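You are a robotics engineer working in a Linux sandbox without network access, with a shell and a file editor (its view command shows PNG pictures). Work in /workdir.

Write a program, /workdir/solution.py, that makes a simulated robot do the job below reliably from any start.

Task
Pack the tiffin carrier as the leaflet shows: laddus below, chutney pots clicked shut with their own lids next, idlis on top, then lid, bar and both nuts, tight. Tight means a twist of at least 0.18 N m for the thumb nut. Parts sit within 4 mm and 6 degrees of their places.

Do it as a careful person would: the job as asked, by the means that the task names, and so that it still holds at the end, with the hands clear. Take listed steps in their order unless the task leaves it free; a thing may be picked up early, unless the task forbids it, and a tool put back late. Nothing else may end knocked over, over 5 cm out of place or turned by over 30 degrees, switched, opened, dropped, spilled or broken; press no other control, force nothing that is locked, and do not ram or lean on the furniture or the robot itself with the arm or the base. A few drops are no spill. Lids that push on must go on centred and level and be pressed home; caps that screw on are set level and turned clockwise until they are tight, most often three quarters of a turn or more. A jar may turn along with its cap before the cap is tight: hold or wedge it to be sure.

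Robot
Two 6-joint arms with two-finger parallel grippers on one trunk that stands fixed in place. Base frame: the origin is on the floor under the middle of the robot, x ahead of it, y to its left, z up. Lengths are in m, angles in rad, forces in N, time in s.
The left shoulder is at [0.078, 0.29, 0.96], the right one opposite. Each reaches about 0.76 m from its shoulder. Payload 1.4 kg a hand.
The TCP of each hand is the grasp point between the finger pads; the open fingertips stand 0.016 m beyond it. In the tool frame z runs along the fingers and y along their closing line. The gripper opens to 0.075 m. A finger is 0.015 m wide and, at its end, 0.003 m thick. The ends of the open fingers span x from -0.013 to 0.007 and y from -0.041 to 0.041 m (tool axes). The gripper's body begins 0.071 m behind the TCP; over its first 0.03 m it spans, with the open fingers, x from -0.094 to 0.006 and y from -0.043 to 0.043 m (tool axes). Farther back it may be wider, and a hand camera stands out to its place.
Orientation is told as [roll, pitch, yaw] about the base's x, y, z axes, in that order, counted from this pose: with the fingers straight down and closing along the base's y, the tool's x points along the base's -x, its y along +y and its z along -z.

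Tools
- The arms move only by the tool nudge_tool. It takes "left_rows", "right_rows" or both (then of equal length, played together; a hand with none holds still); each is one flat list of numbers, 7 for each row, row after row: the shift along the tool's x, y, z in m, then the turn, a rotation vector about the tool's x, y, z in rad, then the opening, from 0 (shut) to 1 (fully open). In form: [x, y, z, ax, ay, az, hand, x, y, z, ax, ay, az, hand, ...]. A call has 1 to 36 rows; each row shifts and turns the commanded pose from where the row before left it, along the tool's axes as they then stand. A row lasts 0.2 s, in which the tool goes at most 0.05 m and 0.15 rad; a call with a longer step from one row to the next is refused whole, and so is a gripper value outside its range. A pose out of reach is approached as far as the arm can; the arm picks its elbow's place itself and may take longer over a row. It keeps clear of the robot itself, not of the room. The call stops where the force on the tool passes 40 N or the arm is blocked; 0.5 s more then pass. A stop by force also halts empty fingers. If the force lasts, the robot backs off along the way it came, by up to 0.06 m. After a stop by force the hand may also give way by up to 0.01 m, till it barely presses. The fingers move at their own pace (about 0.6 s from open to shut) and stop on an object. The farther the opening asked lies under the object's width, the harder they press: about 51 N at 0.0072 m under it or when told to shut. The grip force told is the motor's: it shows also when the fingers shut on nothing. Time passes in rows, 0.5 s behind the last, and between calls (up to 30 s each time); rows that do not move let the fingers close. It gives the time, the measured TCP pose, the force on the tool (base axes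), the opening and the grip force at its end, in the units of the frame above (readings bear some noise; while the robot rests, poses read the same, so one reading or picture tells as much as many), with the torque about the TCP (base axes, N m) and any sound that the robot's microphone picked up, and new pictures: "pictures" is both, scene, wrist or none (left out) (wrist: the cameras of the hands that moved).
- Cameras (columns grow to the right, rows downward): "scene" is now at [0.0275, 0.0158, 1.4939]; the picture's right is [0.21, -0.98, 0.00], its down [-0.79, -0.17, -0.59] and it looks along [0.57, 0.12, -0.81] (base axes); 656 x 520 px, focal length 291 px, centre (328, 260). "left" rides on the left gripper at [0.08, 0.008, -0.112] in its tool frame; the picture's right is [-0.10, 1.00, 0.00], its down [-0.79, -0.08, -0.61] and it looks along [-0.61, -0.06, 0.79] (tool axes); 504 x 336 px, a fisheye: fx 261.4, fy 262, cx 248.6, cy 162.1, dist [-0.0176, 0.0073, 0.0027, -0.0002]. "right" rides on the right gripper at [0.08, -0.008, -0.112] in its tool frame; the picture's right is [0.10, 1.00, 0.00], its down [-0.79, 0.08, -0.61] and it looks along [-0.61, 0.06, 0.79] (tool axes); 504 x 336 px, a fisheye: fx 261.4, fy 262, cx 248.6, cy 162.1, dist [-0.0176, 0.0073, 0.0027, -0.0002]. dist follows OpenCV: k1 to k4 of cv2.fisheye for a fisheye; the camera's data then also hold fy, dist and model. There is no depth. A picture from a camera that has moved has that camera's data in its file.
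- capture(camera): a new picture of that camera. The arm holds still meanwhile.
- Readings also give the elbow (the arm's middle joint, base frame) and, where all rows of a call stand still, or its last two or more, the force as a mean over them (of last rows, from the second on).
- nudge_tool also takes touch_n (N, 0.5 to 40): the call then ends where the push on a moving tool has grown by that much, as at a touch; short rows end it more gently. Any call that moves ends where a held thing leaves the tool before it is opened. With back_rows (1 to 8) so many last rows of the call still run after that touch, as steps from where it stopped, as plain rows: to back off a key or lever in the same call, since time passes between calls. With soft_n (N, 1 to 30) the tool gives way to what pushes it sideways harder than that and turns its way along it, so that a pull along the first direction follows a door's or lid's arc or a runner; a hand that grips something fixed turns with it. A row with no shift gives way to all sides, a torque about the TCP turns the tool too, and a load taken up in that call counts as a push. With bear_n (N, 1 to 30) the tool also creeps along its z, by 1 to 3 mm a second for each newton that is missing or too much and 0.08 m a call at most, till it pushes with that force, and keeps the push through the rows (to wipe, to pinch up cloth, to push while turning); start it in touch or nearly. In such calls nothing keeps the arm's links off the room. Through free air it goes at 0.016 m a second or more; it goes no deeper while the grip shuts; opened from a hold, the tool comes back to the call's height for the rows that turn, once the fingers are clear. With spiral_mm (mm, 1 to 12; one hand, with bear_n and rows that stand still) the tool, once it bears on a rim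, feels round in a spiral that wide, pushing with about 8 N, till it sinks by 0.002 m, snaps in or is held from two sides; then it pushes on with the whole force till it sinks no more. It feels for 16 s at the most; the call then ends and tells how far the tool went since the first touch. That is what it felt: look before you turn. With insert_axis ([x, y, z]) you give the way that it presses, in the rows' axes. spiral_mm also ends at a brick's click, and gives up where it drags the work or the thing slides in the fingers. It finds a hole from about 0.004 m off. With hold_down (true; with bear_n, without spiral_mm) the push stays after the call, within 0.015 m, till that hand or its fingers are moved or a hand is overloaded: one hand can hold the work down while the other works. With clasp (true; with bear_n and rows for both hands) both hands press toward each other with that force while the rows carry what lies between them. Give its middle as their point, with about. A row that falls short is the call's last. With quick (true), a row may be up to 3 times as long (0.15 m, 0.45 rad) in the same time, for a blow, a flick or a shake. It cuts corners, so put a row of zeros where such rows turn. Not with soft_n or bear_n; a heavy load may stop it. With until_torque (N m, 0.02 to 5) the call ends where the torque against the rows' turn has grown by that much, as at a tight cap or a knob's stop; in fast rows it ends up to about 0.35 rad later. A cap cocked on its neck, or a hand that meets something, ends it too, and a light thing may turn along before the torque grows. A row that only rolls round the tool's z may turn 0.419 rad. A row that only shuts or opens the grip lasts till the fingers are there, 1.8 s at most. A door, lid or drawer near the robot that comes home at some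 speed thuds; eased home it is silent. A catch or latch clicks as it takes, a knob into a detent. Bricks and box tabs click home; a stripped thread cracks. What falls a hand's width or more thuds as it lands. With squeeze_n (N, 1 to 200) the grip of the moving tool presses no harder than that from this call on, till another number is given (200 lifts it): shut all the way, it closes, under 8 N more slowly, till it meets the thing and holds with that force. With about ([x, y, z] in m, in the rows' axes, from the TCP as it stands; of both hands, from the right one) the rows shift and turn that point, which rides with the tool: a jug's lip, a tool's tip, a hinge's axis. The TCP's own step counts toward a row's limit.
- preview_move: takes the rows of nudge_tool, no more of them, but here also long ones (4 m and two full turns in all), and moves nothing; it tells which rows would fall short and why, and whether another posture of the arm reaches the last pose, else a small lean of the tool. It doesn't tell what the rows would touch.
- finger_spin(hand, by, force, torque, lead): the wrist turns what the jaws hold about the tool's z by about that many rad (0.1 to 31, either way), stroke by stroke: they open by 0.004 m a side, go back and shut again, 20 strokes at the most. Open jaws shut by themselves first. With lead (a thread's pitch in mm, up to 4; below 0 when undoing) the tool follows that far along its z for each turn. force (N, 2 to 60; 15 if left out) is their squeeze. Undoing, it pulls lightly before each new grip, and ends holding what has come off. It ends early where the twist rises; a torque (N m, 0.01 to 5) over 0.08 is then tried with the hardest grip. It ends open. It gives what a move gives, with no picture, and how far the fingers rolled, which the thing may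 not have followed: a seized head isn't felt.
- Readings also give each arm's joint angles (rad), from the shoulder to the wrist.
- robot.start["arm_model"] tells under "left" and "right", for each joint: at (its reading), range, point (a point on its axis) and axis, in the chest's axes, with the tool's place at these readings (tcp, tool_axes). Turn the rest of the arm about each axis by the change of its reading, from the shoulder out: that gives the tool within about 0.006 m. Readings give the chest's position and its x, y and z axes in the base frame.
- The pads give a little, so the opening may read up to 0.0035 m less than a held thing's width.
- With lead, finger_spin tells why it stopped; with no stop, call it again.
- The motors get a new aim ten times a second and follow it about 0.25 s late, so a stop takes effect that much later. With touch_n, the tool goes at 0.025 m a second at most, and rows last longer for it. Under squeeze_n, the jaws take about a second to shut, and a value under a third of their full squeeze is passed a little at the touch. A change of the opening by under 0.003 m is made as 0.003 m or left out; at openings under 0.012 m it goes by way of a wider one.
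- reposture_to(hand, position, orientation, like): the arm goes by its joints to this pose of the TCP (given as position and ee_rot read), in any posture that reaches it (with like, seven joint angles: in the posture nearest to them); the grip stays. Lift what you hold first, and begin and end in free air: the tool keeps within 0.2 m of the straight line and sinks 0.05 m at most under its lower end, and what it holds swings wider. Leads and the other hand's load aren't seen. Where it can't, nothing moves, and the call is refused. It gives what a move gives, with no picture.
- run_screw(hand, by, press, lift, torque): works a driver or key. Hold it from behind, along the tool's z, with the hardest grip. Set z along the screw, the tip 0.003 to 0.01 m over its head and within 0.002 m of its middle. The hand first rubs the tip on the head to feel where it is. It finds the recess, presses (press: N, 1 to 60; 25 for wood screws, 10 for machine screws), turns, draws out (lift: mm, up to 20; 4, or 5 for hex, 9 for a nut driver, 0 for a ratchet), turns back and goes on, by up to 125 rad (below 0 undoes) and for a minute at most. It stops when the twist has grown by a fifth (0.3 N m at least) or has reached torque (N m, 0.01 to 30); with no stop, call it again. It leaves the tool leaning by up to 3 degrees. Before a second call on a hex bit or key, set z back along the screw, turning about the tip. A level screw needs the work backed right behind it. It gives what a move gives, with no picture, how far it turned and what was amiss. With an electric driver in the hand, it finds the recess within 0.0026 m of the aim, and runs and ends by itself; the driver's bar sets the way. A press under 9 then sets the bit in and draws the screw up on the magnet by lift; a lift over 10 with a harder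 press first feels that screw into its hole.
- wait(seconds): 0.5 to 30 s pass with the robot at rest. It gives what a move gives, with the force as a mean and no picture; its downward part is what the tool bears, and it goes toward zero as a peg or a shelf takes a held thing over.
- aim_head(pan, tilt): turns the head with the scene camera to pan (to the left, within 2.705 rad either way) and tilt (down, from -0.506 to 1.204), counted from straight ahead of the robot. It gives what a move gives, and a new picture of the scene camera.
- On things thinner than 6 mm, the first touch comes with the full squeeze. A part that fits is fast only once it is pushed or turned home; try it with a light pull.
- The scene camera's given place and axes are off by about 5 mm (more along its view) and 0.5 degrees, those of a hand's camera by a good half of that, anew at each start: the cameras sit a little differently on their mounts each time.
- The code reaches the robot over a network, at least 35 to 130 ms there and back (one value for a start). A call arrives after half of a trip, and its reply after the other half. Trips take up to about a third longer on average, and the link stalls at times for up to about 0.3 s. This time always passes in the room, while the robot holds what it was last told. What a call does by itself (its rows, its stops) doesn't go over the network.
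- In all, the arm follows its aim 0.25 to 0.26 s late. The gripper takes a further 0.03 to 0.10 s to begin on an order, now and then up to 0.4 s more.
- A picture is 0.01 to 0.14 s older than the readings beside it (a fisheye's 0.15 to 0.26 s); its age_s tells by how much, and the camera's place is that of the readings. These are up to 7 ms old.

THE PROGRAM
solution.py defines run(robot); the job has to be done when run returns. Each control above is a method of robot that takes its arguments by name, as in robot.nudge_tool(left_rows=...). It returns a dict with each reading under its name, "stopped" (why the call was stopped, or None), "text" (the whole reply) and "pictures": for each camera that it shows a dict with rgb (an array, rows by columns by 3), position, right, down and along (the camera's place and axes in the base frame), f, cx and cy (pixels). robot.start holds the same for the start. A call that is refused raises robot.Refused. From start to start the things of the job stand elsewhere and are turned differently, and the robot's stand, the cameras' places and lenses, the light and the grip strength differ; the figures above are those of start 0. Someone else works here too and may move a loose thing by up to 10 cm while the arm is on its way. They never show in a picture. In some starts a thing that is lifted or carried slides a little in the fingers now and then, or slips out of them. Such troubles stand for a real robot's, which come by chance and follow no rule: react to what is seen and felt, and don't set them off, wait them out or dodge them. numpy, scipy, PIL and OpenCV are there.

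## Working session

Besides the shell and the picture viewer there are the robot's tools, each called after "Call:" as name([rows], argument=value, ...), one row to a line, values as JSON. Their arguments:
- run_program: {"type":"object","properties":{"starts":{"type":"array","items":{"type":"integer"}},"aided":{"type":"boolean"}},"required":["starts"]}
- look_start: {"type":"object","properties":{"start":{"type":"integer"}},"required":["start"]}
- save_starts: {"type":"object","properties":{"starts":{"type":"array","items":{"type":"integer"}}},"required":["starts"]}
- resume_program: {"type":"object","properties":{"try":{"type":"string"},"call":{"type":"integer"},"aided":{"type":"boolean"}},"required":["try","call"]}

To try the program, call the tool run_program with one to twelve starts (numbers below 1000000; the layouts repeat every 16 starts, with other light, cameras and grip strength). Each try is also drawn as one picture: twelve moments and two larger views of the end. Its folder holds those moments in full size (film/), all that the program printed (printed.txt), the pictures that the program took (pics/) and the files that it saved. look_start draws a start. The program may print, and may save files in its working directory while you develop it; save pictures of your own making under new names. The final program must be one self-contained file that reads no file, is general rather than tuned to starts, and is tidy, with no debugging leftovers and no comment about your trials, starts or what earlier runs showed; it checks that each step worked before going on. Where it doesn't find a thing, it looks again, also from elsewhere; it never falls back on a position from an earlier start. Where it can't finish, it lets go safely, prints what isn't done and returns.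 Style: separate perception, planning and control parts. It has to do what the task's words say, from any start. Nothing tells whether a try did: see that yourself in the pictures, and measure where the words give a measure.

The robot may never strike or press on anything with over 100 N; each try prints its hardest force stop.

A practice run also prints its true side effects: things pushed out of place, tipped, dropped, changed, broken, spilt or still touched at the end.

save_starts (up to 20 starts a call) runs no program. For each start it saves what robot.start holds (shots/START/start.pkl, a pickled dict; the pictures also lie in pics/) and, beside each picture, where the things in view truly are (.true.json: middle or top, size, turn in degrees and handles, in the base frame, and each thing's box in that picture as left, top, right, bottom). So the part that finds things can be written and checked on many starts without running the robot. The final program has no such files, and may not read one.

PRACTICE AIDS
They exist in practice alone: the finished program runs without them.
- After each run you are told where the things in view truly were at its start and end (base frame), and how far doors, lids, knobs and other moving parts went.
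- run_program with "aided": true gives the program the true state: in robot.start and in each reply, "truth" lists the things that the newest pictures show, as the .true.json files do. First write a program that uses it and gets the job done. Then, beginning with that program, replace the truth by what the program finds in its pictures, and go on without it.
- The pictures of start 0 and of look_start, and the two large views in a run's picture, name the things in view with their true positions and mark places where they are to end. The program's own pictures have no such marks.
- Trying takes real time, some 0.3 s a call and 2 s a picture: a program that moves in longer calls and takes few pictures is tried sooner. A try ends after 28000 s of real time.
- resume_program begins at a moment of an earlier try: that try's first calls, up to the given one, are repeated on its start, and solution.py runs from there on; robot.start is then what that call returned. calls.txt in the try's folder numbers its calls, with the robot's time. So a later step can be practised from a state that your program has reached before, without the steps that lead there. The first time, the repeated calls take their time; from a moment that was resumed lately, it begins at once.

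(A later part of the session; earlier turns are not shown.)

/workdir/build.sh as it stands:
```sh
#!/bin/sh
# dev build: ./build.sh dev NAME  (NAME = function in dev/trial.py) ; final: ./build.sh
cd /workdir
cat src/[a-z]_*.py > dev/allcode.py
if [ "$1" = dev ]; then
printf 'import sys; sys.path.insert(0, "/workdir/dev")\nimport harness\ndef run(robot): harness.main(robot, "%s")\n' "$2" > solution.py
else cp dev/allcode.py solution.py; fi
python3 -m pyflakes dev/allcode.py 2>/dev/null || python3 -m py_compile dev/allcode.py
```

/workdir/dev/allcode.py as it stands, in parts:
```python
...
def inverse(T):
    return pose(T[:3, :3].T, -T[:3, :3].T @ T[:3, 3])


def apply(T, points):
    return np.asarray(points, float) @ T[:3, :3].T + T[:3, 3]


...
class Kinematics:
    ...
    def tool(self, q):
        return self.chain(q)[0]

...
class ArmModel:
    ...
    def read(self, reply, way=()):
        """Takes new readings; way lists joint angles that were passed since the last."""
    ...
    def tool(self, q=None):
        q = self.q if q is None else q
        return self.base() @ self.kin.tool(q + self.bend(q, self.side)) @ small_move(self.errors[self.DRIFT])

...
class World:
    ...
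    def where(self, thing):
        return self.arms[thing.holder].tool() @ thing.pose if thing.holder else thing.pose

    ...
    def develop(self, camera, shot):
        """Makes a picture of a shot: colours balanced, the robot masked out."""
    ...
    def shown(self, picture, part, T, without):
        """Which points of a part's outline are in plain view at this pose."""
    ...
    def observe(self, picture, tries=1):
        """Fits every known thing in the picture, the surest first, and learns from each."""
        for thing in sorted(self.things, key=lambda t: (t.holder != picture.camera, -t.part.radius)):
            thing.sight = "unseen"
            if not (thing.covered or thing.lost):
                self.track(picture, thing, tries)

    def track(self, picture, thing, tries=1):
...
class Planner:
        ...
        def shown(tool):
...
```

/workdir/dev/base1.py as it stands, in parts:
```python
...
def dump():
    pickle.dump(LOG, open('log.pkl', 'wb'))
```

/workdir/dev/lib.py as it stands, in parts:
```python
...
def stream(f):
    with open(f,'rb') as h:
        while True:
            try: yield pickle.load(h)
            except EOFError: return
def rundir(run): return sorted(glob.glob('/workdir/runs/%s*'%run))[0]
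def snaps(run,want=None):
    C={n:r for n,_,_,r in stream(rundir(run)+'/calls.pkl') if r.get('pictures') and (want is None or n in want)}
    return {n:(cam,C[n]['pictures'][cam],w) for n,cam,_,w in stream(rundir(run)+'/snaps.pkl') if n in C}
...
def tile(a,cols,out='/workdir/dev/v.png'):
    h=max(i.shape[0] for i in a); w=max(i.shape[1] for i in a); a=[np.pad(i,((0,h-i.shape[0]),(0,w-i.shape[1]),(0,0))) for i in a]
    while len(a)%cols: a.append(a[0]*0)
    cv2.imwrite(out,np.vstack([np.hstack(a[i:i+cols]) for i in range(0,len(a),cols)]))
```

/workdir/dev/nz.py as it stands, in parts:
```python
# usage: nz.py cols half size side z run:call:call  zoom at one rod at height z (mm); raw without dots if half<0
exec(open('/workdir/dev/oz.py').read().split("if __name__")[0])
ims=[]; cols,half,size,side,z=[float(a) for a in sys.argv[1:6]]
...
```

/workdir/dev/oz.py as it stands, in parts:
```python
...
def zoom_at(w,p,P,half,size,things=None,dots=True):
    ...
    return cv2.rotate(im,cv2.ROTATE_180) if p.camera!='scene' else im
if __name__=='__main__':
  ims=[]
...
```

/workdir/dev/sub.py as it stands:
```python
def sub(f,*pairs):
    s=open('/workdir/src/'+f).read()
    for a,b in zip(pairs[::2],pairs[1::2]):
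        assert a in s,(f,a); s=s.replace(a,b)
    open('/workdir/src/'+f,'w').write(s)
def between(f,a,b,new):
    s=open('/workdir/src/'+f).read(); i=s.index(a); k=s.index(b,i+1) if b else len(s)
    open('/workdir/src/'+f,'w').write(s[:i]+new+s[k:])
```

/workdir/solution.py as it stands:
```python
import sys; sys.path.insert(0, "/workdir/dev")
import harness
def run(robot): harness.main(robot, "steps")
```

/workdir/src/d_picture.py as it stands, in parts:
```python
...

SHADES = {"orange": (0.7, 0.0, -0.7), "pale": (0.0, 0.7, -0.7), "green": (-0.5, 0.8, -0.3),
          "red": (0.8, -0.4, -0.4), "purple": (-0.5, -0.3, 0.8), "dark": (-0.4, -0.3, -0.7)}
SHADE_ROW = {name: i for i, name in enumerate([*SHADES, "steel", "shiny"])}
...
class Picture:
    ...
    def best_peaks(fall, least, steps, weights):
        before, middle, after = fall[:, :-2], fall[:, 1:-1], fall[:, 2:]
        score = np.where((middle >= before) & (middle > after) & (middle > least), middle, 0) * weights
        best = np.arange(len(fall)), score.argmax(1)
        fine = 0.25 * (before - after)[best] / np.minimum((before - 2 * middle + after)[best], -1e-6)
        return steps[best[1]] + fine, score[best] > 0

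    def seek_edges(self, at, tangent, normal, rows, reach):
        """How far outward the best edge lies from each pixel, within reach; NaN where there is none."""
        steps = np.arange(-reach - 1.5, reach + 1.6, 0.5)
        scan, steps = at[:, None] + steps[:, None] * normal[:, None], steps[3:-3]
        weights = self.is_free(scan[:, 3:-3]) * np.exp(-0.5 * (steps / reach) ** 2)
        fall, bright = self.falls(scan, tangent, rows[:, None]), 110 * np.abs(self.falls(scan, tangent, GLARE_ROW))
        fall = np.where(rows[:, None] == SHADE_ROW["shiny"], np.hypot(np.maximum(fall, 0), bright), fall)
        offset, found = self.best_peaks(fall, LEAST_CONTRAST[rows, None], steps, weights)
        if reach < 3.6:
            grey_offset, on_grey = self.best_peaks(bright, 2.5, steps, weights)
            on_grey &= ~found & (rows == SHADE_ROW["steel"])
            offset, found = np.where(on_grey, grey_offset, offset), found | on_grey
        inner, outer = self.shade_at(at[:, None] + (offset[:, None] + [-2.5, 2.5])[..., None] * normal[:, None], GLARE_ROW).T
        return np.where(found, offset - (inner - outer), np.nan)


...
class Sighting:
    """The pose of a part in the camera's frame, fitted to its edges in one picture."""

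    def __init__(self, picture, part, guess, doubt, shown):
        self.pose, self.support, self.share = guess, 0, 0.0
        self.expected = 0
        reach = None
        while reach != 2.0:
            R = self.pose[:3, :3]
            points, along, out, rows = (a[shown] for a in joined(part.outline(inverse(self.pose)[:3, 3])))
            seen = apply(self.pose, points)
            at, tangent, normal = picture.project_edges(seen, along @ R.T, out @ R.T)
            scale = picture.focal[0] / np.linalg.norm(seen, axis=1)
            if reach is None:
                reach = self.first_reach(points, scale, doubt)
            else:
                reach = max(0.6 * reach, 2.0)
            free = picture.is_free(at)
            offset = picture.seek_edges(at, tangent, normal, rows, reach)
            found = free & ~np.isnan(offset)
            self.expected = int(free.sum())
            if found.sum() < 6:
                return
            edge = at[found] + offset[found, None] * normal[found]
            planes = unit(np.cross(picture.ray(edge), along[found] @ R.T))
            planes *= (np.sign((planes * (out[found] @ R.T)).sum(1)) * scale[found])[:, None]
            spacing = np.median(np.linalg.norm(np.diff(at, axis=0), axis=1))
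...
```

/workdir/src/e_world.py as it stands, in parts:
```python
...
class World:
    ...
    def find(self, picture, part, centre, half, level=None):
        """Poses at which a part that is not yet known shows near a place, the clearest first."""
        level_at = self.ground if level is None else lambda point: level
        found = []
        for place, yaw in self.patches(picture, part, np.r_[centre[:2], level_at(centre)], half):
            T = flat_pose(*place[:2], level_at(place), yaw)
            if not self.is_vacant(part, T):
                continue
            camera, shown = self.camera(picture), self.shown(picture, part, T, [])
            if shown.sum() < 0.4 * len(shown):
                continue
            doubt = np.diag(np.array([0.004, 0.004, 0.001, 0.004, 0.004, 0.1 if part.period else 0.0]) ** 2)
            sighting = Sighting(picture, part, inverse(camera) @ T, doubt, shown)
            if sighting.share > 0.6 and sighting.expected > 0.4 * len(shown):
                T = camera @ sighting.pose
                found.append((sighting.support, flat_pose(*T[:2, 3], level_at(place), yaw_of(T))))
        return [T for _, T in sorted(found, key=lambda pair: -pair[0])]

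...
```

```bash
cd /workdir && awk -F'[][]' '$2>=277 && $2<=298' runs/017_start2/log.txt | grep -v "pulse \[" | sed -E 's/dq.*F/F/; s/(idl|tra|bar|nut|lid)[:!][0-9]+(\([^)]*\))? ?//g; s/(laddu|tin)\([^)]*\) ?//g' | cut -c1-150; echo; awk -F'[][]' '$2>=303 && $2<=331' runs/017_start7/log.txt | grep -v "pulse \[" | sed -E 's/dq.*F/F/; s/(idl|tra|bar|nut|lid)[:!][0-9]+(\([^)]*\))? ?//g; s/(laddu|tin)\([^)]*\) ?//g' | cut -c1-150
```

```text
[277]   move r 7 [356.  -3. 851.] err [1.5 1.1 1.2] 0.4deg F [3.4, 2.2, 0.2] w 48.8
[278] look r cam 0.0mm 0.10deg greC!0(0.0,0.0) red:81 pot:84 div:83
[281]   settle True 3 pulses [-2.2 -1.6 -2.5 -2.4  6.2 13.2] -> [-0.6  0.  -0.3  1.6  3.3  0.3]
[282]   move r 4 [356.  -3. 848.] err [2.6 1.2 8.3] 0.8deg F [-0.7, -0.1, 2.2] w 48.8
[285]   move r 7 [356.  -3. 877.] err [-0.7 -0.3 -0.6] 0.1deg F [3.7, 1.6, 0.8] w 53.8
[286] look r cam 0.5mm 0.08deg fra:61(0.7,0.8) greC!18(1.0,0.8) red:85 pot:87 div:82
[286] CHECKPOINT 10
[286] TRUE frame [370. -20.] -47.0| pot(-28,1,z60) pot(27,1,z60)
[286] STEP 11 the green pot's lid
[287]   move r 32 [358.   2. 876.] err [2.1 1.3 2.3] 0.7deg F [-0.6, -0.3, -1.5] w 0.0
[288] look r cam 0.3mm 0.07deg fra:67(2.3,0.3) redC:100 greC:92(3.5,6.4) pot:74(2.6,0.2) div:86
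[289]   move r 7 [362.   4. 855.] err [1.  0.5 0.5] 0.4deg F [0.8, 1.7, 0.6] w 0.0
[290]   settle True 1 pulses [-1.  -0.5 -1.4 -1.3  6.1 -0.2] -> [-0.3 -0.  -0.   0.8  2.1 -3.1]
[291]   move r 3 [362.   3. 851.] err [-0.1  0.2  2.3] 0.2deg F [1.4, 0.4, 1.5] w 0.0
[292]   press 8 False moved [ 0.1 -0.1  0.1] [1.9, 2.1, 0.7]
[293]   press 14 False moved [-0.1 -0.1 -0.1] [1.1, 2.5, 0.9]
[294]   press 20 False moved [ 0.1  0.  -0.1] [1.4, 2.0, 1.8]
[295]   press 26 False moved [ 0.1 -0.4 -0.2] [1.0, 0.2, 1.5]
[296]   press 32 False moved [ 0.2 -0.1  0.1] [4.2, 4.8, 1.3]
[297]   move r 6 [361.   3. 876.] err [-0.8  0.3 -0.1] 0.1deg F [-1.4, -1.4, -0.8] w 0.0
[298] look r cam 0.6mm 0.09deg fra:67(2.6,0.6) redC:98 greC:100(1.4,3.5) pot:68(2.4,0.5) div:92
[298] click False
[298] CHECKPOINT 11
[298] TRUE frame [370. -20.] -47.0| pot(-28,1,z60) pot(27,1,z60)
[298] STEP 12 the red pot's lid

[303]   settle True 1 pulses [  2.5  -1.5  -1.4 -17.1   3.1  -4.7] -> [-0.  -0.1  1.8 -4.9  8.7 -4.3]
[304]   move r 6 [384.  19. 846.] err [-1.9 -1.2 -2.4] 0.4deg F [1.6, 0.3, -0.7] w 49.2
[305] look r cam 0.4mm 0.11deg fra:63 redC:95(0.1,0.5) greC:80 pot:79
[312]   settle True 7 pulses [ 1.6  2.1  1.1 -2.  -7.1  1.2] -> [-0.6 -0.3  0.2 -3.4 -6.7  0.8]
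[313]   move r 4 [386.  21. 844.] err [0.9 0.6 5.7] 0.5deg F [2.5, 3.0, 3.8] w 49.2
[316]   move r 7 [388.  21. 877.] err [ 1.1  0.4 -0.7] 0.1deg F [5.5, 5.8, 0.9] w 53.4
[317] look r cam 0.3mm 0.07deg fra:87 redC:97 greC:92 pot:88 
[317] CHECKPOINT 12
[317] TRUE frame [362.  40.] -39.0| pot(-26,1,z60) pot(28,1,z60)
[317] STEP 13 the red pot's lid
[318]   move r 7 [380.  26. 874.] err [-0.6  0.8 -0.2] 0.1deg F [-0.3, 1.2, -0.5] w 17.3
[319] look r cam 0.5mm 0.10deg fra:91 redC:100 div:83 pot:81 
[320]   move r 6 [378.  24. 851.] err [-2.6 -1.3 -2.5] 0.5deg F [-2.3, -3.1, -1.8] w 0.0
[323]   settle True 3 pulses [ 2.6  1.6  1.3  8.2 -3.1 -2.6] -> [ 0.4 -0.   0.3  5.2  8.3 -6.9]
[324]   move r 3 [380.  25. 849.] err [-0.7 -0.5  1.6] 0.3deg F [2.1, 2.7, 1.2] w 0.0
[325]   press 8 False moved [-0.3 -0.   0. ] [2.1, 2.7, 0.8]
[326]   press 14 False moved [-0.1 -0.1 -0.3] [0.7, 1.0, 2.0]
[327]   press 20 False moved [-0.2 -0.4  0.2] [-3.4, -3.8, -0.1]
[328]    >> nudge_tool None ['heard: snap']
[328]   press 26 False moved [-0.2 -0.2 -1.3] [-1.4, -1.6, 1.0]
[329]   press 32 False moved [-0.2  0.2  0.3] [3.4, 3.8, 1.5]
[330]   move r 6 [379.  25. 875.] err [0.2 0.8 1.3] 0.4deg F [-3.3, -3.2, -1.9] w 0.0
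[331] look r cam 0.5mm 0.04deg redC:97(1.0,0.8) greC:100 div:82 pot:84
[331] click False
[331] CHECKPOINT 13
[331] TRUE frame [362.  40.] -39.0| pot(-26,1,z60) pot(28,-0,z60)
[331] STEP 14 the top tin
```

```bash
cd /workdir && awk -F'[][]' '$2>=262 && $2<=277' runs/017_start2/log.txt | grep "look\|settle" | sed -E 's/(idl|tra|bar|nut|lid)[:!][0-9]+(\([^)]*\))? ?//g' | cut -c1-150; cat dev/oz.py | head -20; cat > dev/tz.py <<'E'
# usage: tz.py cols half size name run:call:call  zoom on a thing (name substring), raw if half<0
exec(open('/workdir/dev/oz.py').read().split("if __name__")[0])
ims=[]; cols,half,size=[float(a) for a in sys.argv[1:4]]
for spec in sys.argv[5:]:
    run,*ns=spec.split(':'); ns=list(map(int,ns)); S=snaps(run,ns)
    for n in ns:
        cam,shot,w=S[n]; p=w.develop(cam,shot); w.observe(p,2)
        ts=[t for t in w.things if sys.argv[4].rstrip('$') in t.part.name and (not sys.argv[4].endswith('$') or t.part.name.endswith(sys.argv[4][:-1]))]
        t=min(ts,key=lambda t:np.linalg.norm(w.where(t)[:3,3]-w.arms[cam].tool()[:3,3]))
        im=zoom_at(w,p,apply(w.where(t),EZ*t.part.face),abs(half)/1e3,int(size),dots=half>0); cv2.putText(im,'%d'%n,(5,18),0,.55,(0,255,255),2); ims.append(im)
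tile(ims,int(cols))
E
python dev/tz.py 4 42 370 "green pot lid" 017_start2:272:278:286:288:298 017_start3:341:353 2>&1 | tail -1
```

```text
[265] look r cam 0.3mm 0.03deg fra:79 red:94(1.2,0.2) gre!0 pot:92 div:84
[267] look r cam 1.3mm 0.14deg fra:67 redC:100 greC:82 pot:68
[269]   settle True 1 pulses [ 1.5  0.4 -0.3  0.7 -3.9 -0.7] -> [ 0.8  0.  -0.6 -1.5 -0.9 -1.4]
[270] look r cam 1.1mm 0.09deg fra:79 redC:100 greC:72 
[273] look r cam 0.3mm 0.08deg fra:73 redC:95 greC:59(0.4,1.4) pot:76
[275] look r cam 0.6mm 0.10deg fra:68 red:90 gre!0(1.0,1.2) pot:86 div:81
[276]   settle True 1 pulses [  2.1   2.4   0.3   5.6  -7.2 -20.3] -> [-0.1  0.6  0.  -0.3 -3.6 -7.7]
# usage: oz.py cols half(mm at the point) size run:call,call:what   zoom on rod tips (raw left, overlay dots)
exec(open('/workdir/dev/lib.py').read())
def zoom_at(w,p,P,half,size,things=None,dots=True):
    C=inverse(w.camera(p)); c=p.pixel(apply(C,P)); h=half*p.focal[0]/np.linalg.norm(apply(C,P)); s=size/(2*h)
    im=(255*(np.clip(p.rgb[...,::-1],0,255)/255.)**.7).astype(np.uint8)
    im=cv2.warpAffine(im,np.array([[s,0,size/2-s*c[0]],[0,s,size/2-s*c[1]]]),(size,size),flags=cv2.INTER_CUBIC)
    for t in (things or w.things) if dots else []:
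        if t.covered: continue
        T=w.where(t); sh=w.shown(p,t.part,T,[t]); T=C@T; X=joined(t.part.outline(inverse(T)[:3,3]))[0][sh]
        for a in p.pixel(apply(T,X)): cv2.circle(im,tuple(np.round(((a-c)*s+size/2)*16).astype(int)),20,(0,255,255) if isinstance(t.part,Frame) else (0,255,0),-1,cv2.LINE_AA,shift=4)
    return cv2.rotate(im,cv2.ROTATE_180) if p.camera!='scene' else im
if __name__=='__main__':
  ims=[]
  for spec in sys.argv[4:]:
    run,*ns=spec.split(':'); ns=list(map(int,ns)); S=snaps(run,ns)
    for n in ns:
        cam,shot,w=S[n]; p=w.develop(cam,shot); w.observe(p,2)
        for s in (1,-1):
            im=zoom_at(w,p,apply(w.all(Frame)[0].pose,[s*ROD_X,0,ROD_TOP-.004]),float(sys.argv[2])/1e3,int(sys.argv[3])); cv2.putText(im,'%d'%n,(5,18),0,.55,(0,255,255),2); ims.append(im)
  tile(ims,int(sys.argv[1]))
KeyError: 272
```

```bash
cd /workdir && python dev/tz.py 4 42 370 "green pot lid" 017_start2:270:273:275:278:286:288:298 017_start3:341 2>&1 | tail -1
```

```text
(no output)
```

View /workdir/dev/v.png

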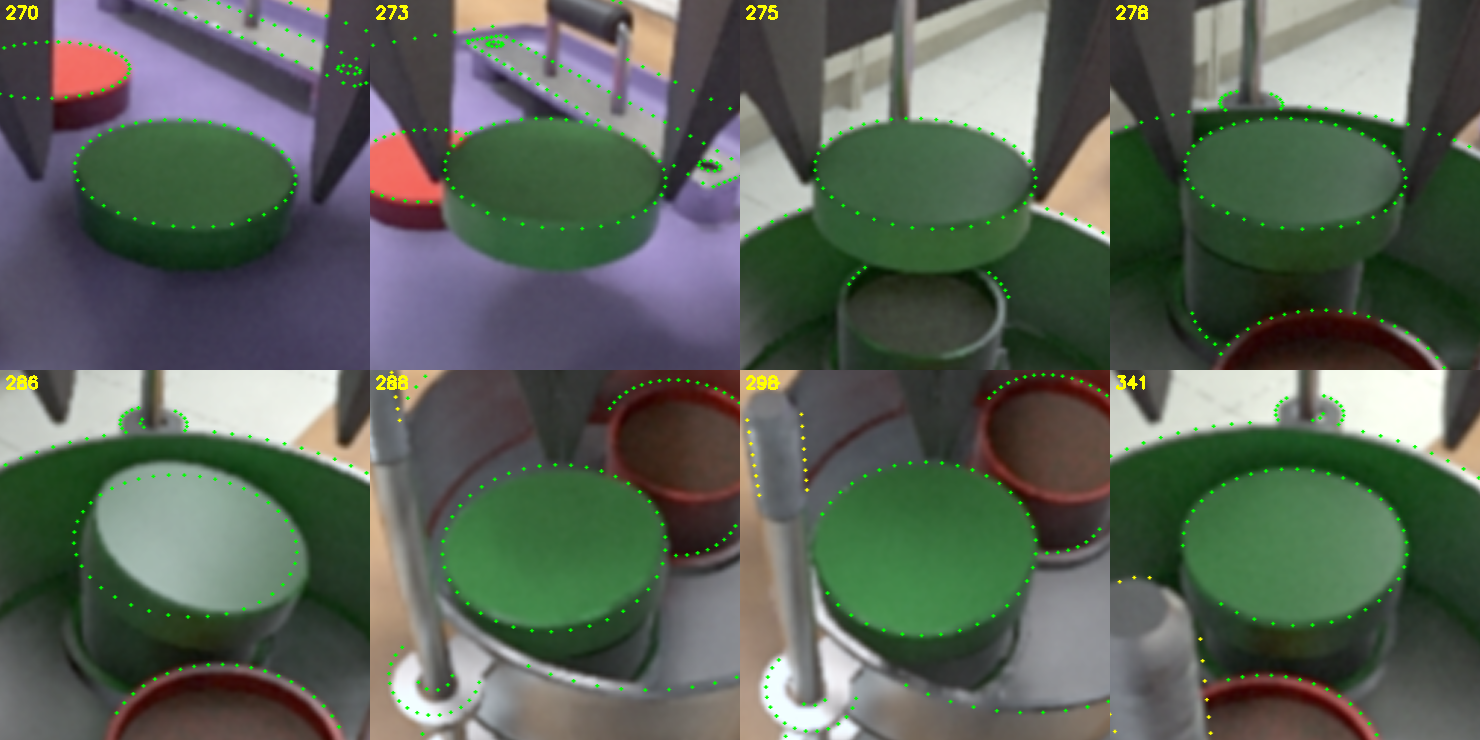

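```bash
cd /workdir && for s in 2 3 4 5 7 8; do echo -n "017_start$s: "; awk '/STEP 8/,/STEP 14/' runs/017_start$s/log.txt | grep -E "look r|STEP" | awk '/STEP/{printf "| "} /look/{g="";for(i=1;i<=NF;i++) if($i ~ /^(gre|red)[:!]/){sub(/\(.*/,"",$i); g=g substr($i,1,1) substr($i,4)}; printf "%s%s ", $1, g}'; echo; done
```

```text
017_start2: | [226]g:98 [228]g:95 [231]g:100 [234]g:77 [236] [242]g:100 | [244]r:100g!0 [250]r:92 [253]r:97g!0 [255]r:71 [257]g!0 [265]r:94g!0 | [267] [270] [273] [275]r:90g!0 [278]r:81 [286]r:85 | [288] [298] | [300] [305] [308] [311] [313] [318] | [320] [330] | 
017_start3: | [283]g:98 [286]g:85 [289]g:100 [292]g:77 [294] [302]g:100 | [304]r:98 [307]r:72 [310]r:100 [312]r:100 [314]g:54 [322]r:100g!0 | [324] [327] [330] [332]r:100g!0 [334]r:100 [341]r:100 | [344] [353] | [356] [359] [362] [364] [367] [372] | [374] [386] | 
017_start4: | [250]g!0 [252]g:92 [256]g:85 [259]g:100 [262]g:71 [265] [270]g:82 | [272]r:100 [275]r:88 [278]r:100 [280]r:97 [282]g!0 [291]r:100g!0 | [293] [296] [299] [301]r:86g!0 [303]r:82 [309]r:82 | [312] [324] | [327] [329] [332] [334] [337] [348] | [350] [360] | 
017_start5: | [242]g:90 [246]g:85 [249]g:100 [253]r:100g!28 [255]g:97 [258]g:88 [261]g:100 [264]g:77 [266] [271]g:100 | [273]r:100g!0 [278]r:92 [281]r:100g!0 [283]r:100 [285]g!0 [297]r:94g!0 | [299] [302] [305] [307]r:100g!0 [309]r:78 [322] | [325]r!32 [335]r:57 | [337] [342] [345] [348] [350] [355] | [357] [367] | 
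017_start7: | [219]g:100 [221]g:88 [224]g:89 [226]g:55 [229] [237]g:100 | [239]r:95 [244]r:82 [247]r:100 [249]r:90 [251]g!0 [259]r:100g!0 | [261] [264] [267] [269]r:100g!0 [271]r:95 [276]r:100 | [279] [289] | [292] [297] [300] [302] [305] [317] | [319] [331] | 
017_start8: | [225]g:100 [231]g:97 [234]g:100 [237]g:87 [241] [247]g:88 | [249]r:95 [252]r:92 [255]r:100 [257]r:100 [259]g!0 [265]r:100g:60 | [267] [273] [276] [278]r:100 [280]r:93 [289]r:100 | [292] [303] | [305] [312] [315] [317] [319] [327] | [329] [340] | 
```

```bash
cd /workdir && python dev/tz.py 6 -36 245 "green pot$" 017_start2:242:265 017_start3:302:332 017_start4:270:301 017_start5:271:307 017_start7:237:269 017_start8:247:265 && cp dev/v.png dev/v1.png && python dev/tz.py 6 -36 245 "red pot$" 017_start2:265:311 017_start3:322:364 017_start4:291:334 && python -c "
import cv2,numpy as np
cv2.imwrite('/workdir/dev/v.png',np.vstack([cv2.imread('/workdir/dev/v1.png'),cv2.imread('/workdir/dev/v.png')]))"
```

```text
(no output)
```

View /workdir/dev/v.png

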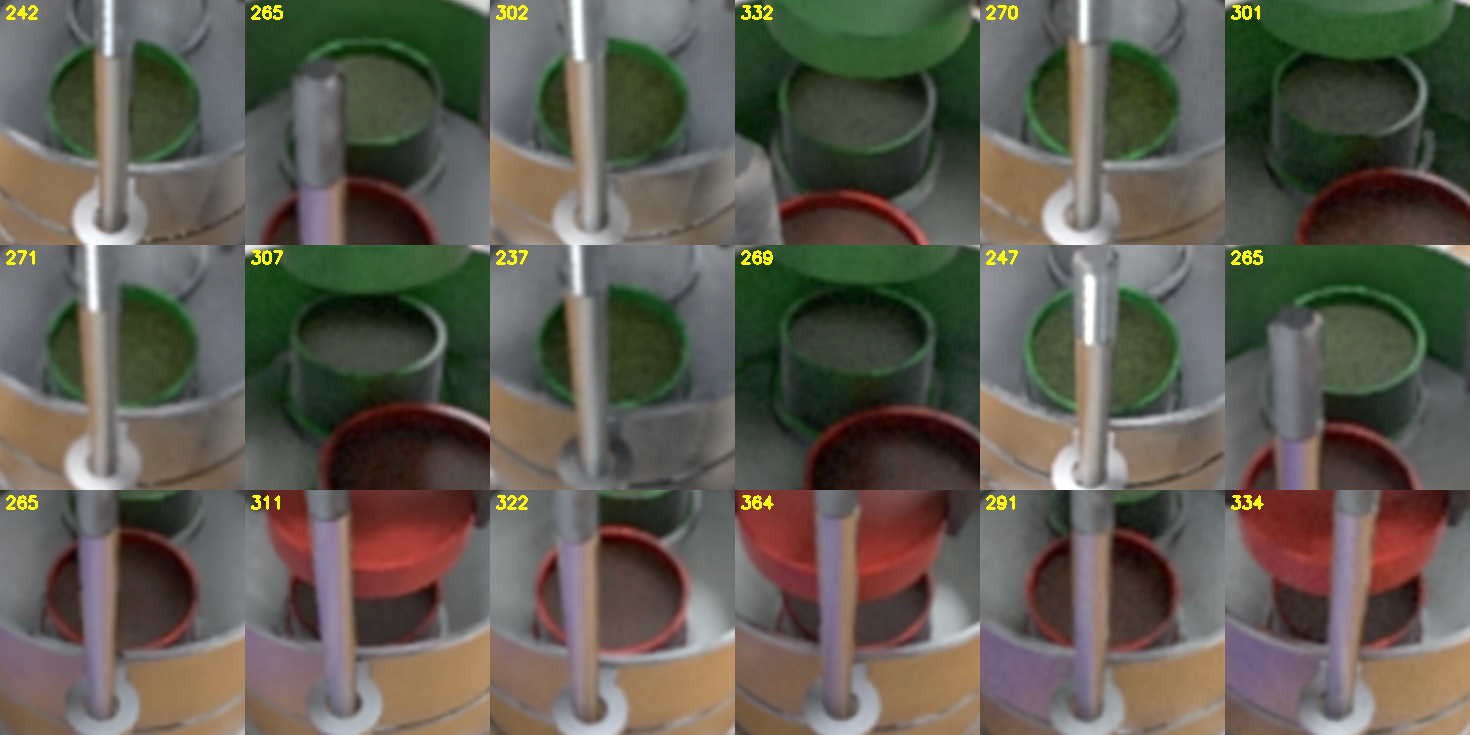

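```bash
cd /workdir && cat dev/rings.py | head -40; cat dev/replay.py | head -30; sed -n 140,213p src/b_arm.py
```

```text
# fits x, y and each ring's z, r for things at rest, from all close views
exec(open('/workdir/dev/lib.py').read())
from scipy.optimize import least_squares
import collections
def gather(run,kinds):
    S=snaps(run); data=collections.defaultdict(list); moved=set()
    for n,(cam,shot,w) in S.items():
        if cam!='right' or n<30: continue
        p=w.develop(cam,shot); ts=[t for t in w.things if isinstance(t.part,kinds) and not t.covered]
        for t in ts: t.covered=True
        w.observe(p,1); C=w.camera(p)
        for t in ts:
            if t.holder or t.packed: moved.add(t.slot.start)
            if t.slot.start in moved or np.linalg.norm(t.pose[:3,3]-C[:3,3])>.28: continue
            sh=w.shown(p,t.part,t.pose,[t])
            if sh.sum()<20: continue
            s=Sighting(p,t.part,inverse(C)@t.pose,np.diag(np.array([.003,.003,.002,.01,.01,0])**2),sh)
            if s.share<.6: continue
            T=s.pose; E=t.part.outline(inverse(T)[:3,3]); gi=np.concatenate([np.full(len(e[0]),i) for i,e in enumerate(E)])[sh]
            X,D,O,rows=(a[sh] for a in joined(E)); at,ta,no=p.project_edges(apply(T,X),D@T[:3,:3].T,O@T[:3,:3].T); off=p.seek_edges(at,ta,no,rows,2.5)
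            ok=p.is_free(at)&~np.isnan(off); ray=p.ray(at[ok]+off[ok,None]*no[ok])@C[:3,:3].T
            data[(t.part.name,t.slot.start)].append((C[:3,3],ray,gi[ok],t.pose[:3,3],[(e[0][0,2],np.hypot(*e[0][0,:2])) for e in E]))
    return data
def fit(D):
    P0=D[-1][3]; x0=np.r_[0,0,np.ravel(D[0][4])]*1e3
    def f(x):
        out=[]
        for o,ray,gi,_,_ in D:
            z,r=x[2+2*gi],x[3+2*gi]; o=(o-P0)*1e3; t=(z-o[2])/ray[:,2]; h=o[:2]+t[:,None]*ray[:,:2]-x[:2]; n=unit(h); d=np.linalg.norm(h,axis=1)-r
            k=np.abs(ray[:,2])/np.sqrt(ray[:,2]**2+(n*ray[:,:2]).sum(1)**2); out.append(d*k*262/t)
        return np.concatenate(out+[(x-x0)*.05])
    s=least_squares(f,x0,loss='cauchy',f_scale=.5); return s.x,np.median(np.abs(s.fun))
if __name__=='__main__':
  for run in sys.argv[2:]:
    for k,D in gather(run,eval(sys.argv[1])).items():
        x,m=fit(D); print(run,'%-14s'%k[0],len(D),'xy',x[:2].round(1),'z,r',x[2:].round(1),'%.2f'%m)
exec(open('/workdir/dev/lib.py').read())
import copy
NAMES={'frame':'tiffin frame','divided tin':'divided tin','pot tin':'pot tin','tin':'tin','lid':'tiffin lid','laddu':'laddu','idli':'idli','bar':'carrying bar'}
def truth_of(run,upto):
    T=[]
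    for n,_,_,r in stream(rundir(run)+'/calls.pkl'):
        if n>upto: break
        t=r.get('truth') or []
        if isinstance(t,dict): t=t['things']
        for x in t:
            T=[y for y in T if not (y['name']==x['name'] and np.linalg.norm(np.subtract(y['centre'],x['centre']))<.02)]+[x]
    return T
def replay(run,n,passes=1):
    w=ck(run,'%04d'%n).world; S=snaps(run); shares={}
    for _ in range(passes):
        w.doubt[:]=0; w.doubt[:78,:78]=np.diag(np.r_[ArmModel.SPREAD,ArmModel.SPREAD,.005,.005,.008,[.01]*3]**2)
        for t in w.things: w.doubt[t.slot,t.slot]=np.diag((on_level(.01,.04) if isinstance(t.part,Tray) else first_spread(t.part))**2)
        w.gains={c:(np.ones(3),0) for c in w.slots}; shares={}
        for k,(cam,shot,s) in S.items():
            if k>n: break
            for h in HANDS: a,b=w.arms[h],s.arms[h]; a.q,a.side,a.opening=b.q,b.side,b.opening
            p=w.develop(cam,shot)
            for t in sorted(w.things,key=lambda t:-t.part.radius):
                t.sight='unseen'
                P=w.doubt
                if k<16 and cam!='scene' and not isinstance(t.part,Tray): continue
                w.track(p,t,1)
                if t.sight!='unseen' and cam!='scene': shares.setdefault(type(t.part).__name__[-3:],[]).append(t.share)
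    return w,shares
def compare(w,T):

    def __init__(self, start, hand):
        self.hand = hand
        self.kin = Kinematics(start, hand)
        self.errors = self.USUAL.copy()
        self.side = np.zeros(6)
        self.q = np.array(start[hand + "_joint angles"])[JOINT_SLOTS]
        self.read(start)
        self.stated_mount = inverse(read_pose(start, hand)) @ camera_pose(start["pictures"][hand])

    def read(self, reply, way=()):
        """Takes new readings; way lists joint angles that were passed since the last."""
        q = np.array(reply[self.hand + "_joint angles"])[JOINT_SLOTS]
        T, P, A = self.kin.chain(q)
        told = read_pose(reply, self.hand)
        J = np.vstack([np.cross(A, T[:3, 3] - P).T / 1e-4, A.T / 4e-4, np.eye(6) / 8e-4])
        miss = np.r_[(told[:3, 3] - T[:3, 3]) / 1e-4, turn_vector(told[:3, :3] @ T[:3, :3].T) / 4e-4, np.zeros(6)]
        for passed in [*way, q + np.linalg.lstsq(J, miss, rcond=None)[0]]:
            self.side = self.side_after(self.side, passed - self.q)
            self.q = passed
        self.opening = float(reply[self.hand + "_grip_width"])

    def side_after(self, side, step):
        """Which flank of its play each joint lies on (-1 to 1) after a step."""
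        return np.clip(side + step / np.maximum(self.errors[self.PLAY], 0.001), -1, 1)

    def base(self):
        at = pose(p=self.kin.shoulder)
        return at @ small_move(self.errors[self.BASE]) @ inverse(at)

    def bend(self, q, side):
        e = self.errors
        return e[self.OFFSET] + e[self.SAG] * self.kin.weight_torques(q) - e[self.PLAY] * side

    def tool(self, q=None):
        q = self.q if q is None else q
        return self.base() @ self.kin.tool(q + self.bend(q, self.side)) @ small_move(self.errors[self.DRIFT])

    def mount(self):
        return self.stated_mount @ small_move(self.errors[self.MOUNT])

    def camera(self):
        return self.tool() @ self.mount()

    def solve(self, T, side=0.0):
        """Readings at which the real hand is at T."""
        links = self.kin.solve(inverse(self.base()) @ T @ inverse(small_move(self.errors[self.DRIFT])))
        return links - self.bend(links - self.errors[self.OFFSET], side)

    def slack(self, T):
        return self.kin.slack(self.solve(T))

    def link_spheres(self, q):
        """Spheres that fill the arm from its shoulder to its wrist."""
        P = apply(self.base(), self.kin.chain(q + self.errors[self.OFFSET])[1])
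        ahead = unit(np.cross(P[..., 4, :] - P[..., 3, :], np.cross(P[..., 2, :] - P[..., 1, :],
                                                                    P[..., 3, :] - P[..., 2, :])))
        centres = [P[..., j, :] + t * (P[..., j + 1, :] - P[..., j, :]) for j in (1, 2) for t in np.arange(6) / 6]
        centres += [P[..., 3, :], P[..., 4, :], P[..., 4, :] + 0.045 * ahead]
        radii = np.array([0.055] * 7 + [0.045] * 6 + [0.038, 0.032])
        centres = np.stack(centres, -2)
        return np.concatenate([centres, np.broadcast_to(radii[:, None], centres.shape[:-1] + (1,))], -1)

    def spheres(self):
        return np.vstack([carried(self.tool(), hand_spheres(self.opening)), self.link_spheres(self.q)])

    def sensitivity(self):
        """How the real hand moves (base axes) with each of the errors."""
        _, P, A = self.kin.chain(self.q + self.bend(self.q, self.side))
        joints = adjoint(self.base()) @ np.vstack([np.cross(P, A).T, A.T])
        return np.hstack([joints, adjoint(pose(p=self.kin.shoulder)), joints * self.kin.weight_torques(self.q),
                          -joints * self.side, adjoint(self.tool()), np.zeros((6, 6))])
```

```bash
cd /workdir && cp dev/allcode.py dev/old_allcode.py && cat > dev/ev.py <<'E'
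# usage: ev.py runs  -> share statistics of small things by situation, with the present code
exec(open('/workdir/dev/lib.py').read())
import collections,os
def load(runs):
    out=[]
    for run in runs:
        f='/tmp/ev_%s.pkl'%run
        if not os.path.exists(f):
            S=snaps(run); T={n:r.get('truth') for n,_,_,r in stream(rundir(run)+'/calls.pkl') if r.get('truth')}
            pickle.dump([(run,n,cam,shot,pickle.dumps(w),T.get(n,[])) for n,(cam,shot,w) in S.items() if cam=='right' and n>100],open(f,'wb'))
        out+=pickle.load(open(f,'rb'))
    return out
def evaluate(data,kinds):
    st=collections.defaultdict(list)
    for run,n,cam,shot,w,T in data:
        w=pickle.loads(w); tool=w.arms[cam].tool()[:3,3]
        ts=[t for t in w.things if isinstance(t.part,kinds) and not t.covered and np.linalg.norm(w.where(t)[:3,3]-tool)<.1]
        if not ts: continue
        p=w.develop(cam,shot)
        for t in sorted(w.things,key=lambda t:-t.part.radius):
            if t.part.radius>.05 and not t.covered: w.track(p,t)
        for t in ts:
            a=w.where(t)[:3,3]; t.sight='unseen'; w.track(p,t,2)
            if t.sight=='unseen' and t.share==0 and not w.shown(p,t.part,w.where(t),[t]).any(): continue
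            k=('held-hi' if a[2]>.79 else 'held-lo') if t.holder else 'packed' if t.packed else 'loose'
            st[t.part.name,k].append((t.share,t.sight=='missed',t.sight=='seen',np.linalg.norm(w.where(t)[:3,3]-a)*1e3,run,n))
    for k,v in sorted(st.items()):
        a=np.array([x[:4] for x in v]); print('%-14s %-8s n%3d share %.2f missed %.2f seen %.2f shift %.1f max %.1f'%(*k,len(a),*a.mean(0),a[:,3].max()),[(x[4][-1],x[5]) for x in v if x[1]][:3])
if __name__=='__main__': evaluate(load(sys.argv[2:]),eval(sys.argv[1]))
E
time python dev/ev.py "(Pot,Cap,Idli,Laddu)" 017_start2 017_start3 017_start4 017_start5 017_start7 017_start8
```

```text
green pot      held-hi  n 12 share 0.79 missed 0.00 seen 0.58 shift 0.1 max 0.2 []
green pot      held-lo  n  7 share 0.99 missed 0.00 seen 1.00 shift 0.3 max 0.7 []
green pot      loose    n 15 share 0.87 missed 0.07 seen 0.93 shift 0.1 max 0.3 [('4', 250)]
green pot      packed   n 24 share 0.28 missed 0.42 seen 0.29 shift 0.3 max 1.4 [('2', 257), ('2', 275), ('3', 332)]
green pot lid  held-hi  n 12 share 0.39 missed 0.33 seen 0.33 shift 0.1 max 0.3 [('2', 278), ('5', 307), ('5', 309)]
green pot lid  held-lo  n  6 share 0.55 missed 0.00 seen 1.00 shift 0.6 max 0.8 []
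green pot lid  loose    n 29 share 0.90 missed 0.00 seen 0.86 shift 0.0 max 0.0 []
green pot lid  packed   n 48 share 0.75 missed 0.02 seen 0.83 shift 0.6 max 3.5 [('2', 286)]
idli           held-hi  n 38 share 0.00 missed 0.82 seen 0.00 shift 0.0 max 0.0 [('2', 370), ('2', 373), ('2', 393)]
idli           held-lo  n 20 share 0.77 missed 0.05 seen 0.75 shift 0.3 max 0.8 [('8', 433)]
idli           loose    n232 share 0.83 missed 0.03 seen 0.90 shift 0.0 max 0.1 [('2', 141), ('2', 427), ('5', 255)]
idli           packed   n 79 share 0.00 missed 0.95 seen 0.00 shift 0.0 max 0.0 [('2', 383), ('2', 396), ('2', 402)]
laddu          held-hi  n 25 share 0.56 missed 0.04 seen 0.72 shift 0.2 max 0.8 [('5', 146)]
laddu          held-lo  n 47 share 0.42 missed 0.28 seen 0.49 shift 0.2 max 0.7 [('2', 148), ('2', 191), ('3', 141)]
laddu          loose    n108 share 0.84 missed 0.02 seen 0.94 shift 0.2 max 14.0 [('4', 155), ('8', 164)]
laddu          packed   n103 share 0.66 missed 0.04 seen 0.62 shift 0.4 max 4.8 [('2', 155), ('7', 153), ('8', 157)]
red pot        held-hi  n 12 share 0.87 missed 0.00 seen 0.50 shift 0.1 max 0.2 []
red pot        held-lo  n  6 share 1.00 missed 0.00 seen 1.00 shift 0.4 max 0.6 []
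red pot        loose    n 12 share 0.95 missed 0.00 seen 1.00 shift 0.1 max 0.1 []
red pot        packed   n 44 share 0.61 missed 0.02 seen 0.55 shift 0.3 max 1.5 [('5', 325)]
red pot lid    held-hi  n 12 share 0.89 missed 0.00 seen 1.00 shift 0.2 max 0.5 []
red pot lid    held-lo  n  6 share 0.58 missed 0.00 seen 1.00 shift 0.4 max 0.7 []
red pot lid    loose    n 50 share 0.94 missed 0.00 seen 0.98 shift 0.0 max 0.3 []
red pot lid    packed   n 18 share 0.97 missed 0.00 seen 1.00 shift 0.9 max 1.8 []
real	0m55.213s
user	1m44.664s
sys	0m1.839s
```

```bash
cd /workdir && python dev/tz.py 6 30 245 "laddu" 017_start2:148:191:155 017_start4:155 017_start8:164 017_start5:146 && cp dev/v.png dev/v1.png && python dev/tz.py 6 32 245 "idli" 017_start2:370:373:383:427 017_start8:433 017_start7:444 017_start3:453:455:461:470 017_start5:444:516 && python -c "
import cv2,numpy as np
cv2.imwrite('/workdir/dev/v.png',np.vstack([cv2.imread('/workdir/dev/v1.png'),cv2.imread('/workdir/dev/v.png')]))"
```

```text
(no output)
```

View /workdir/dev/v.png

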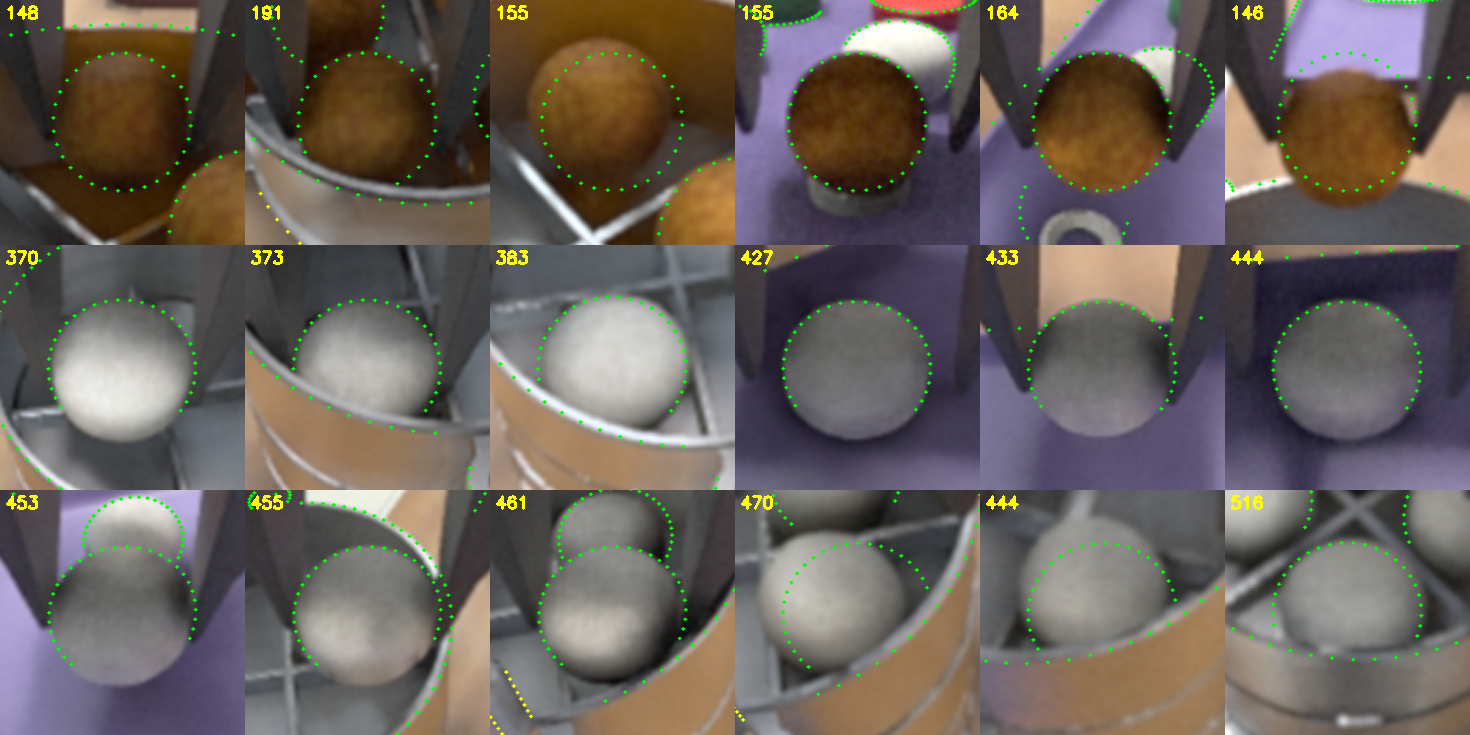

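```bash
cd /workdir && cat > /tmp/e.py <<'E'
import sys; sys.path.insert(0,'/workdir/dev')
from sub import *
sub('d_picture.py','''SHADES = {"orange": (0.7, 0.0, -0.7), "pale": (0.0, 0.7, -0.7), "green": (-0.5, 0.8, -0.3),
          "red": (0.8, -0.4, -0.4), "purple": (-0.5, -0.3, 0.8), "dark": (-0.4, -0.3, -0.7)}''',
'''SHADES = {"orange": (0.7, 0.0, -0.7), "pale": (0.0, 0.7, -0.7), "green": (-0.5, 0.8, -0.3),
          "red": (0.8, -0.4, -0.4), "purple": (-0.5, -0.3, 0.8), "dark": (-0.4, -0.3, -0.7)}''',
'''        if reach < 3.6:
            grey_offset, on_grey = self.best_peaks(bright, 2.5, steps, weights)
            on_grey &= ~found & (rows == SHADE_ROW["steel"])
            offset, found = np.where(on_grey, grey_offset, offset), found | on_grey
''','''        grey_offset, on_grey = self.best_peaks(bright, 2.5, steps, weights)
        on_grey &= ~found & ((rows == SHADE_ROW["steel"]) & (reach < 3.6) | (rows < SHADE_ROW["purple"]) & lenient)
        offset, found = np.where(on_grey, grey_offset, offset), found | on_grey
''',
'''    def seek_edges(self, at, tangent, normal, rows, reach):
        """How far outward the best edge lies from each pixel, within reach; NaN where there is none."""''',
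'''    def seek_edges(self, at, tangent, normal, rows, reach, lenient=True):
        """How far outward the best edge lies from each pixel, within reach; NaN where there is none.
        If lenient, a step in brightness will do where a coloured part has its own colour behind it."""''',
'def __init__(self, picture, part, guess, doubt, shown):','def __init__(self, picture, part, guess, doubt, shown, lenient=True):',
'offset = picture.seek_edges(at, tangent, normal, rows, reach)','offset = picture.seek_edges(at, tangent, normal, rows, reach, lenient)')
sub('e_world.py','sighting = Sighting(picture, part, inverse(camera) @ T, doubt, shown)','sighting = Sighting(picture, part, inverse(camera) @ T, doubt, shown, lenient=False)')
E
python /tmp/e.py && ./build.sh dev steps >/dev/null && python dev/ev.py "(Pot,Cap,Idli,Laddu)" 017_start2 017_start3 017_start4 017_start5 017_start7 017_start8
```

```text
green pot      held-hi  n 12 share 0.86 missed 0.00 seen 0.58 shift 0.1 max 0.2 []
green pot      held-lo  n  7 share 0.99 missed 0.00 seen 1.00 shift 0.3 max 0.7 []
green pot      loose    n 15 share 0.90 missed 0.07 seen 0.93 shift 0.1 max 0.3 [('4', 250)]
green pot      packed   n 24 share 0.64 missed 0.00 seen 0.75 shift 0.8 max 2.7 []
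green pot lid  held-hi  n 12 share 0.69 missed 0.00 seen 0.92 shift 0.4 max 1.2 []
green pot lid  held-lo  n  6 share 0.73 missed 0.00 seen 1.00 shift 1.0 max 1.2 []
green pot lid  loose    n 29 share 0.93 missed 0.00 seen 0.86 shift 0.0 max 0.0 []
green pot lid  packed   n 48 share 0.86 missed 0.02 seen 0.90 shift 0.7 max 3.5 [('2', 330)]
idli           held-hi  n 38 share 0.67 missed 0.03 seen 0.76 shift 0.2 max 0.8 [('5', 504)]
idli           held-lo  n 20 share 0.91 missed 0.00 seen 1.00 shift 0.4 max 1.0 []
idli           loose    n232 share 0.91 missed 0.00 seen 0.95 shift 0.0 max 0.1 [('5', 255)]
idli           packed   n 79 share 0.73 missed 0.00 seen 0.92 shift 2.4 max 8.5 []
laddu          held-hi  n 25 share 0.82 missed 0.04 seen 0.96 shift 0.2 max 0.6 [('5', 146)]
laddu          held-lo  n 47 share 0.75 missed 0.02 seen 0.70 shift 0.2 max 0.8 [('5', 148)]
laddu          loose    n108 share 0.85 missed 0.01 seen 0.95 shift 0.2 max 14.0 [('8', 164)]
laddu          packed   n103 share 0.75 missed 0.00 seen 0.74 shift 0.7 max 4.8 []
red pot        held-hi  n 12 share 0.91 missed 0.00 seen 0.50 shift 0.1 max 0.2 []
red pot        held-lo  n  6 share 1.00 missed 0.00 seen 1.00 shift 0.4 max 0.6 []
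red pot        loose    n 12 share 0.95 missed 0.00 seen 1.00 shift 0.1 max 0.1 []
red pot        packed   n 44 share 0.80 missed 0.00 seen 0.61 shift 0.4 max 4.1 []
red pot lid    held-hi  n 12 share 0.92 missed 0.00 seen 1.00 shift 0.2 max 0.5 []
red pot lid    held-lo  n  6 share 0.82 missed 0.00 seen 1.00 shift 0.5 max 0.8 []
red pot lid    loose    n 50 share 0.96 missed 0.00 seen 0.98 shift 0.0 max 0.3 []
red pot lid    packed   n 18 share 0.97 missed 0.00 seen 1.00 shift 0.9 max 1.8 []
```

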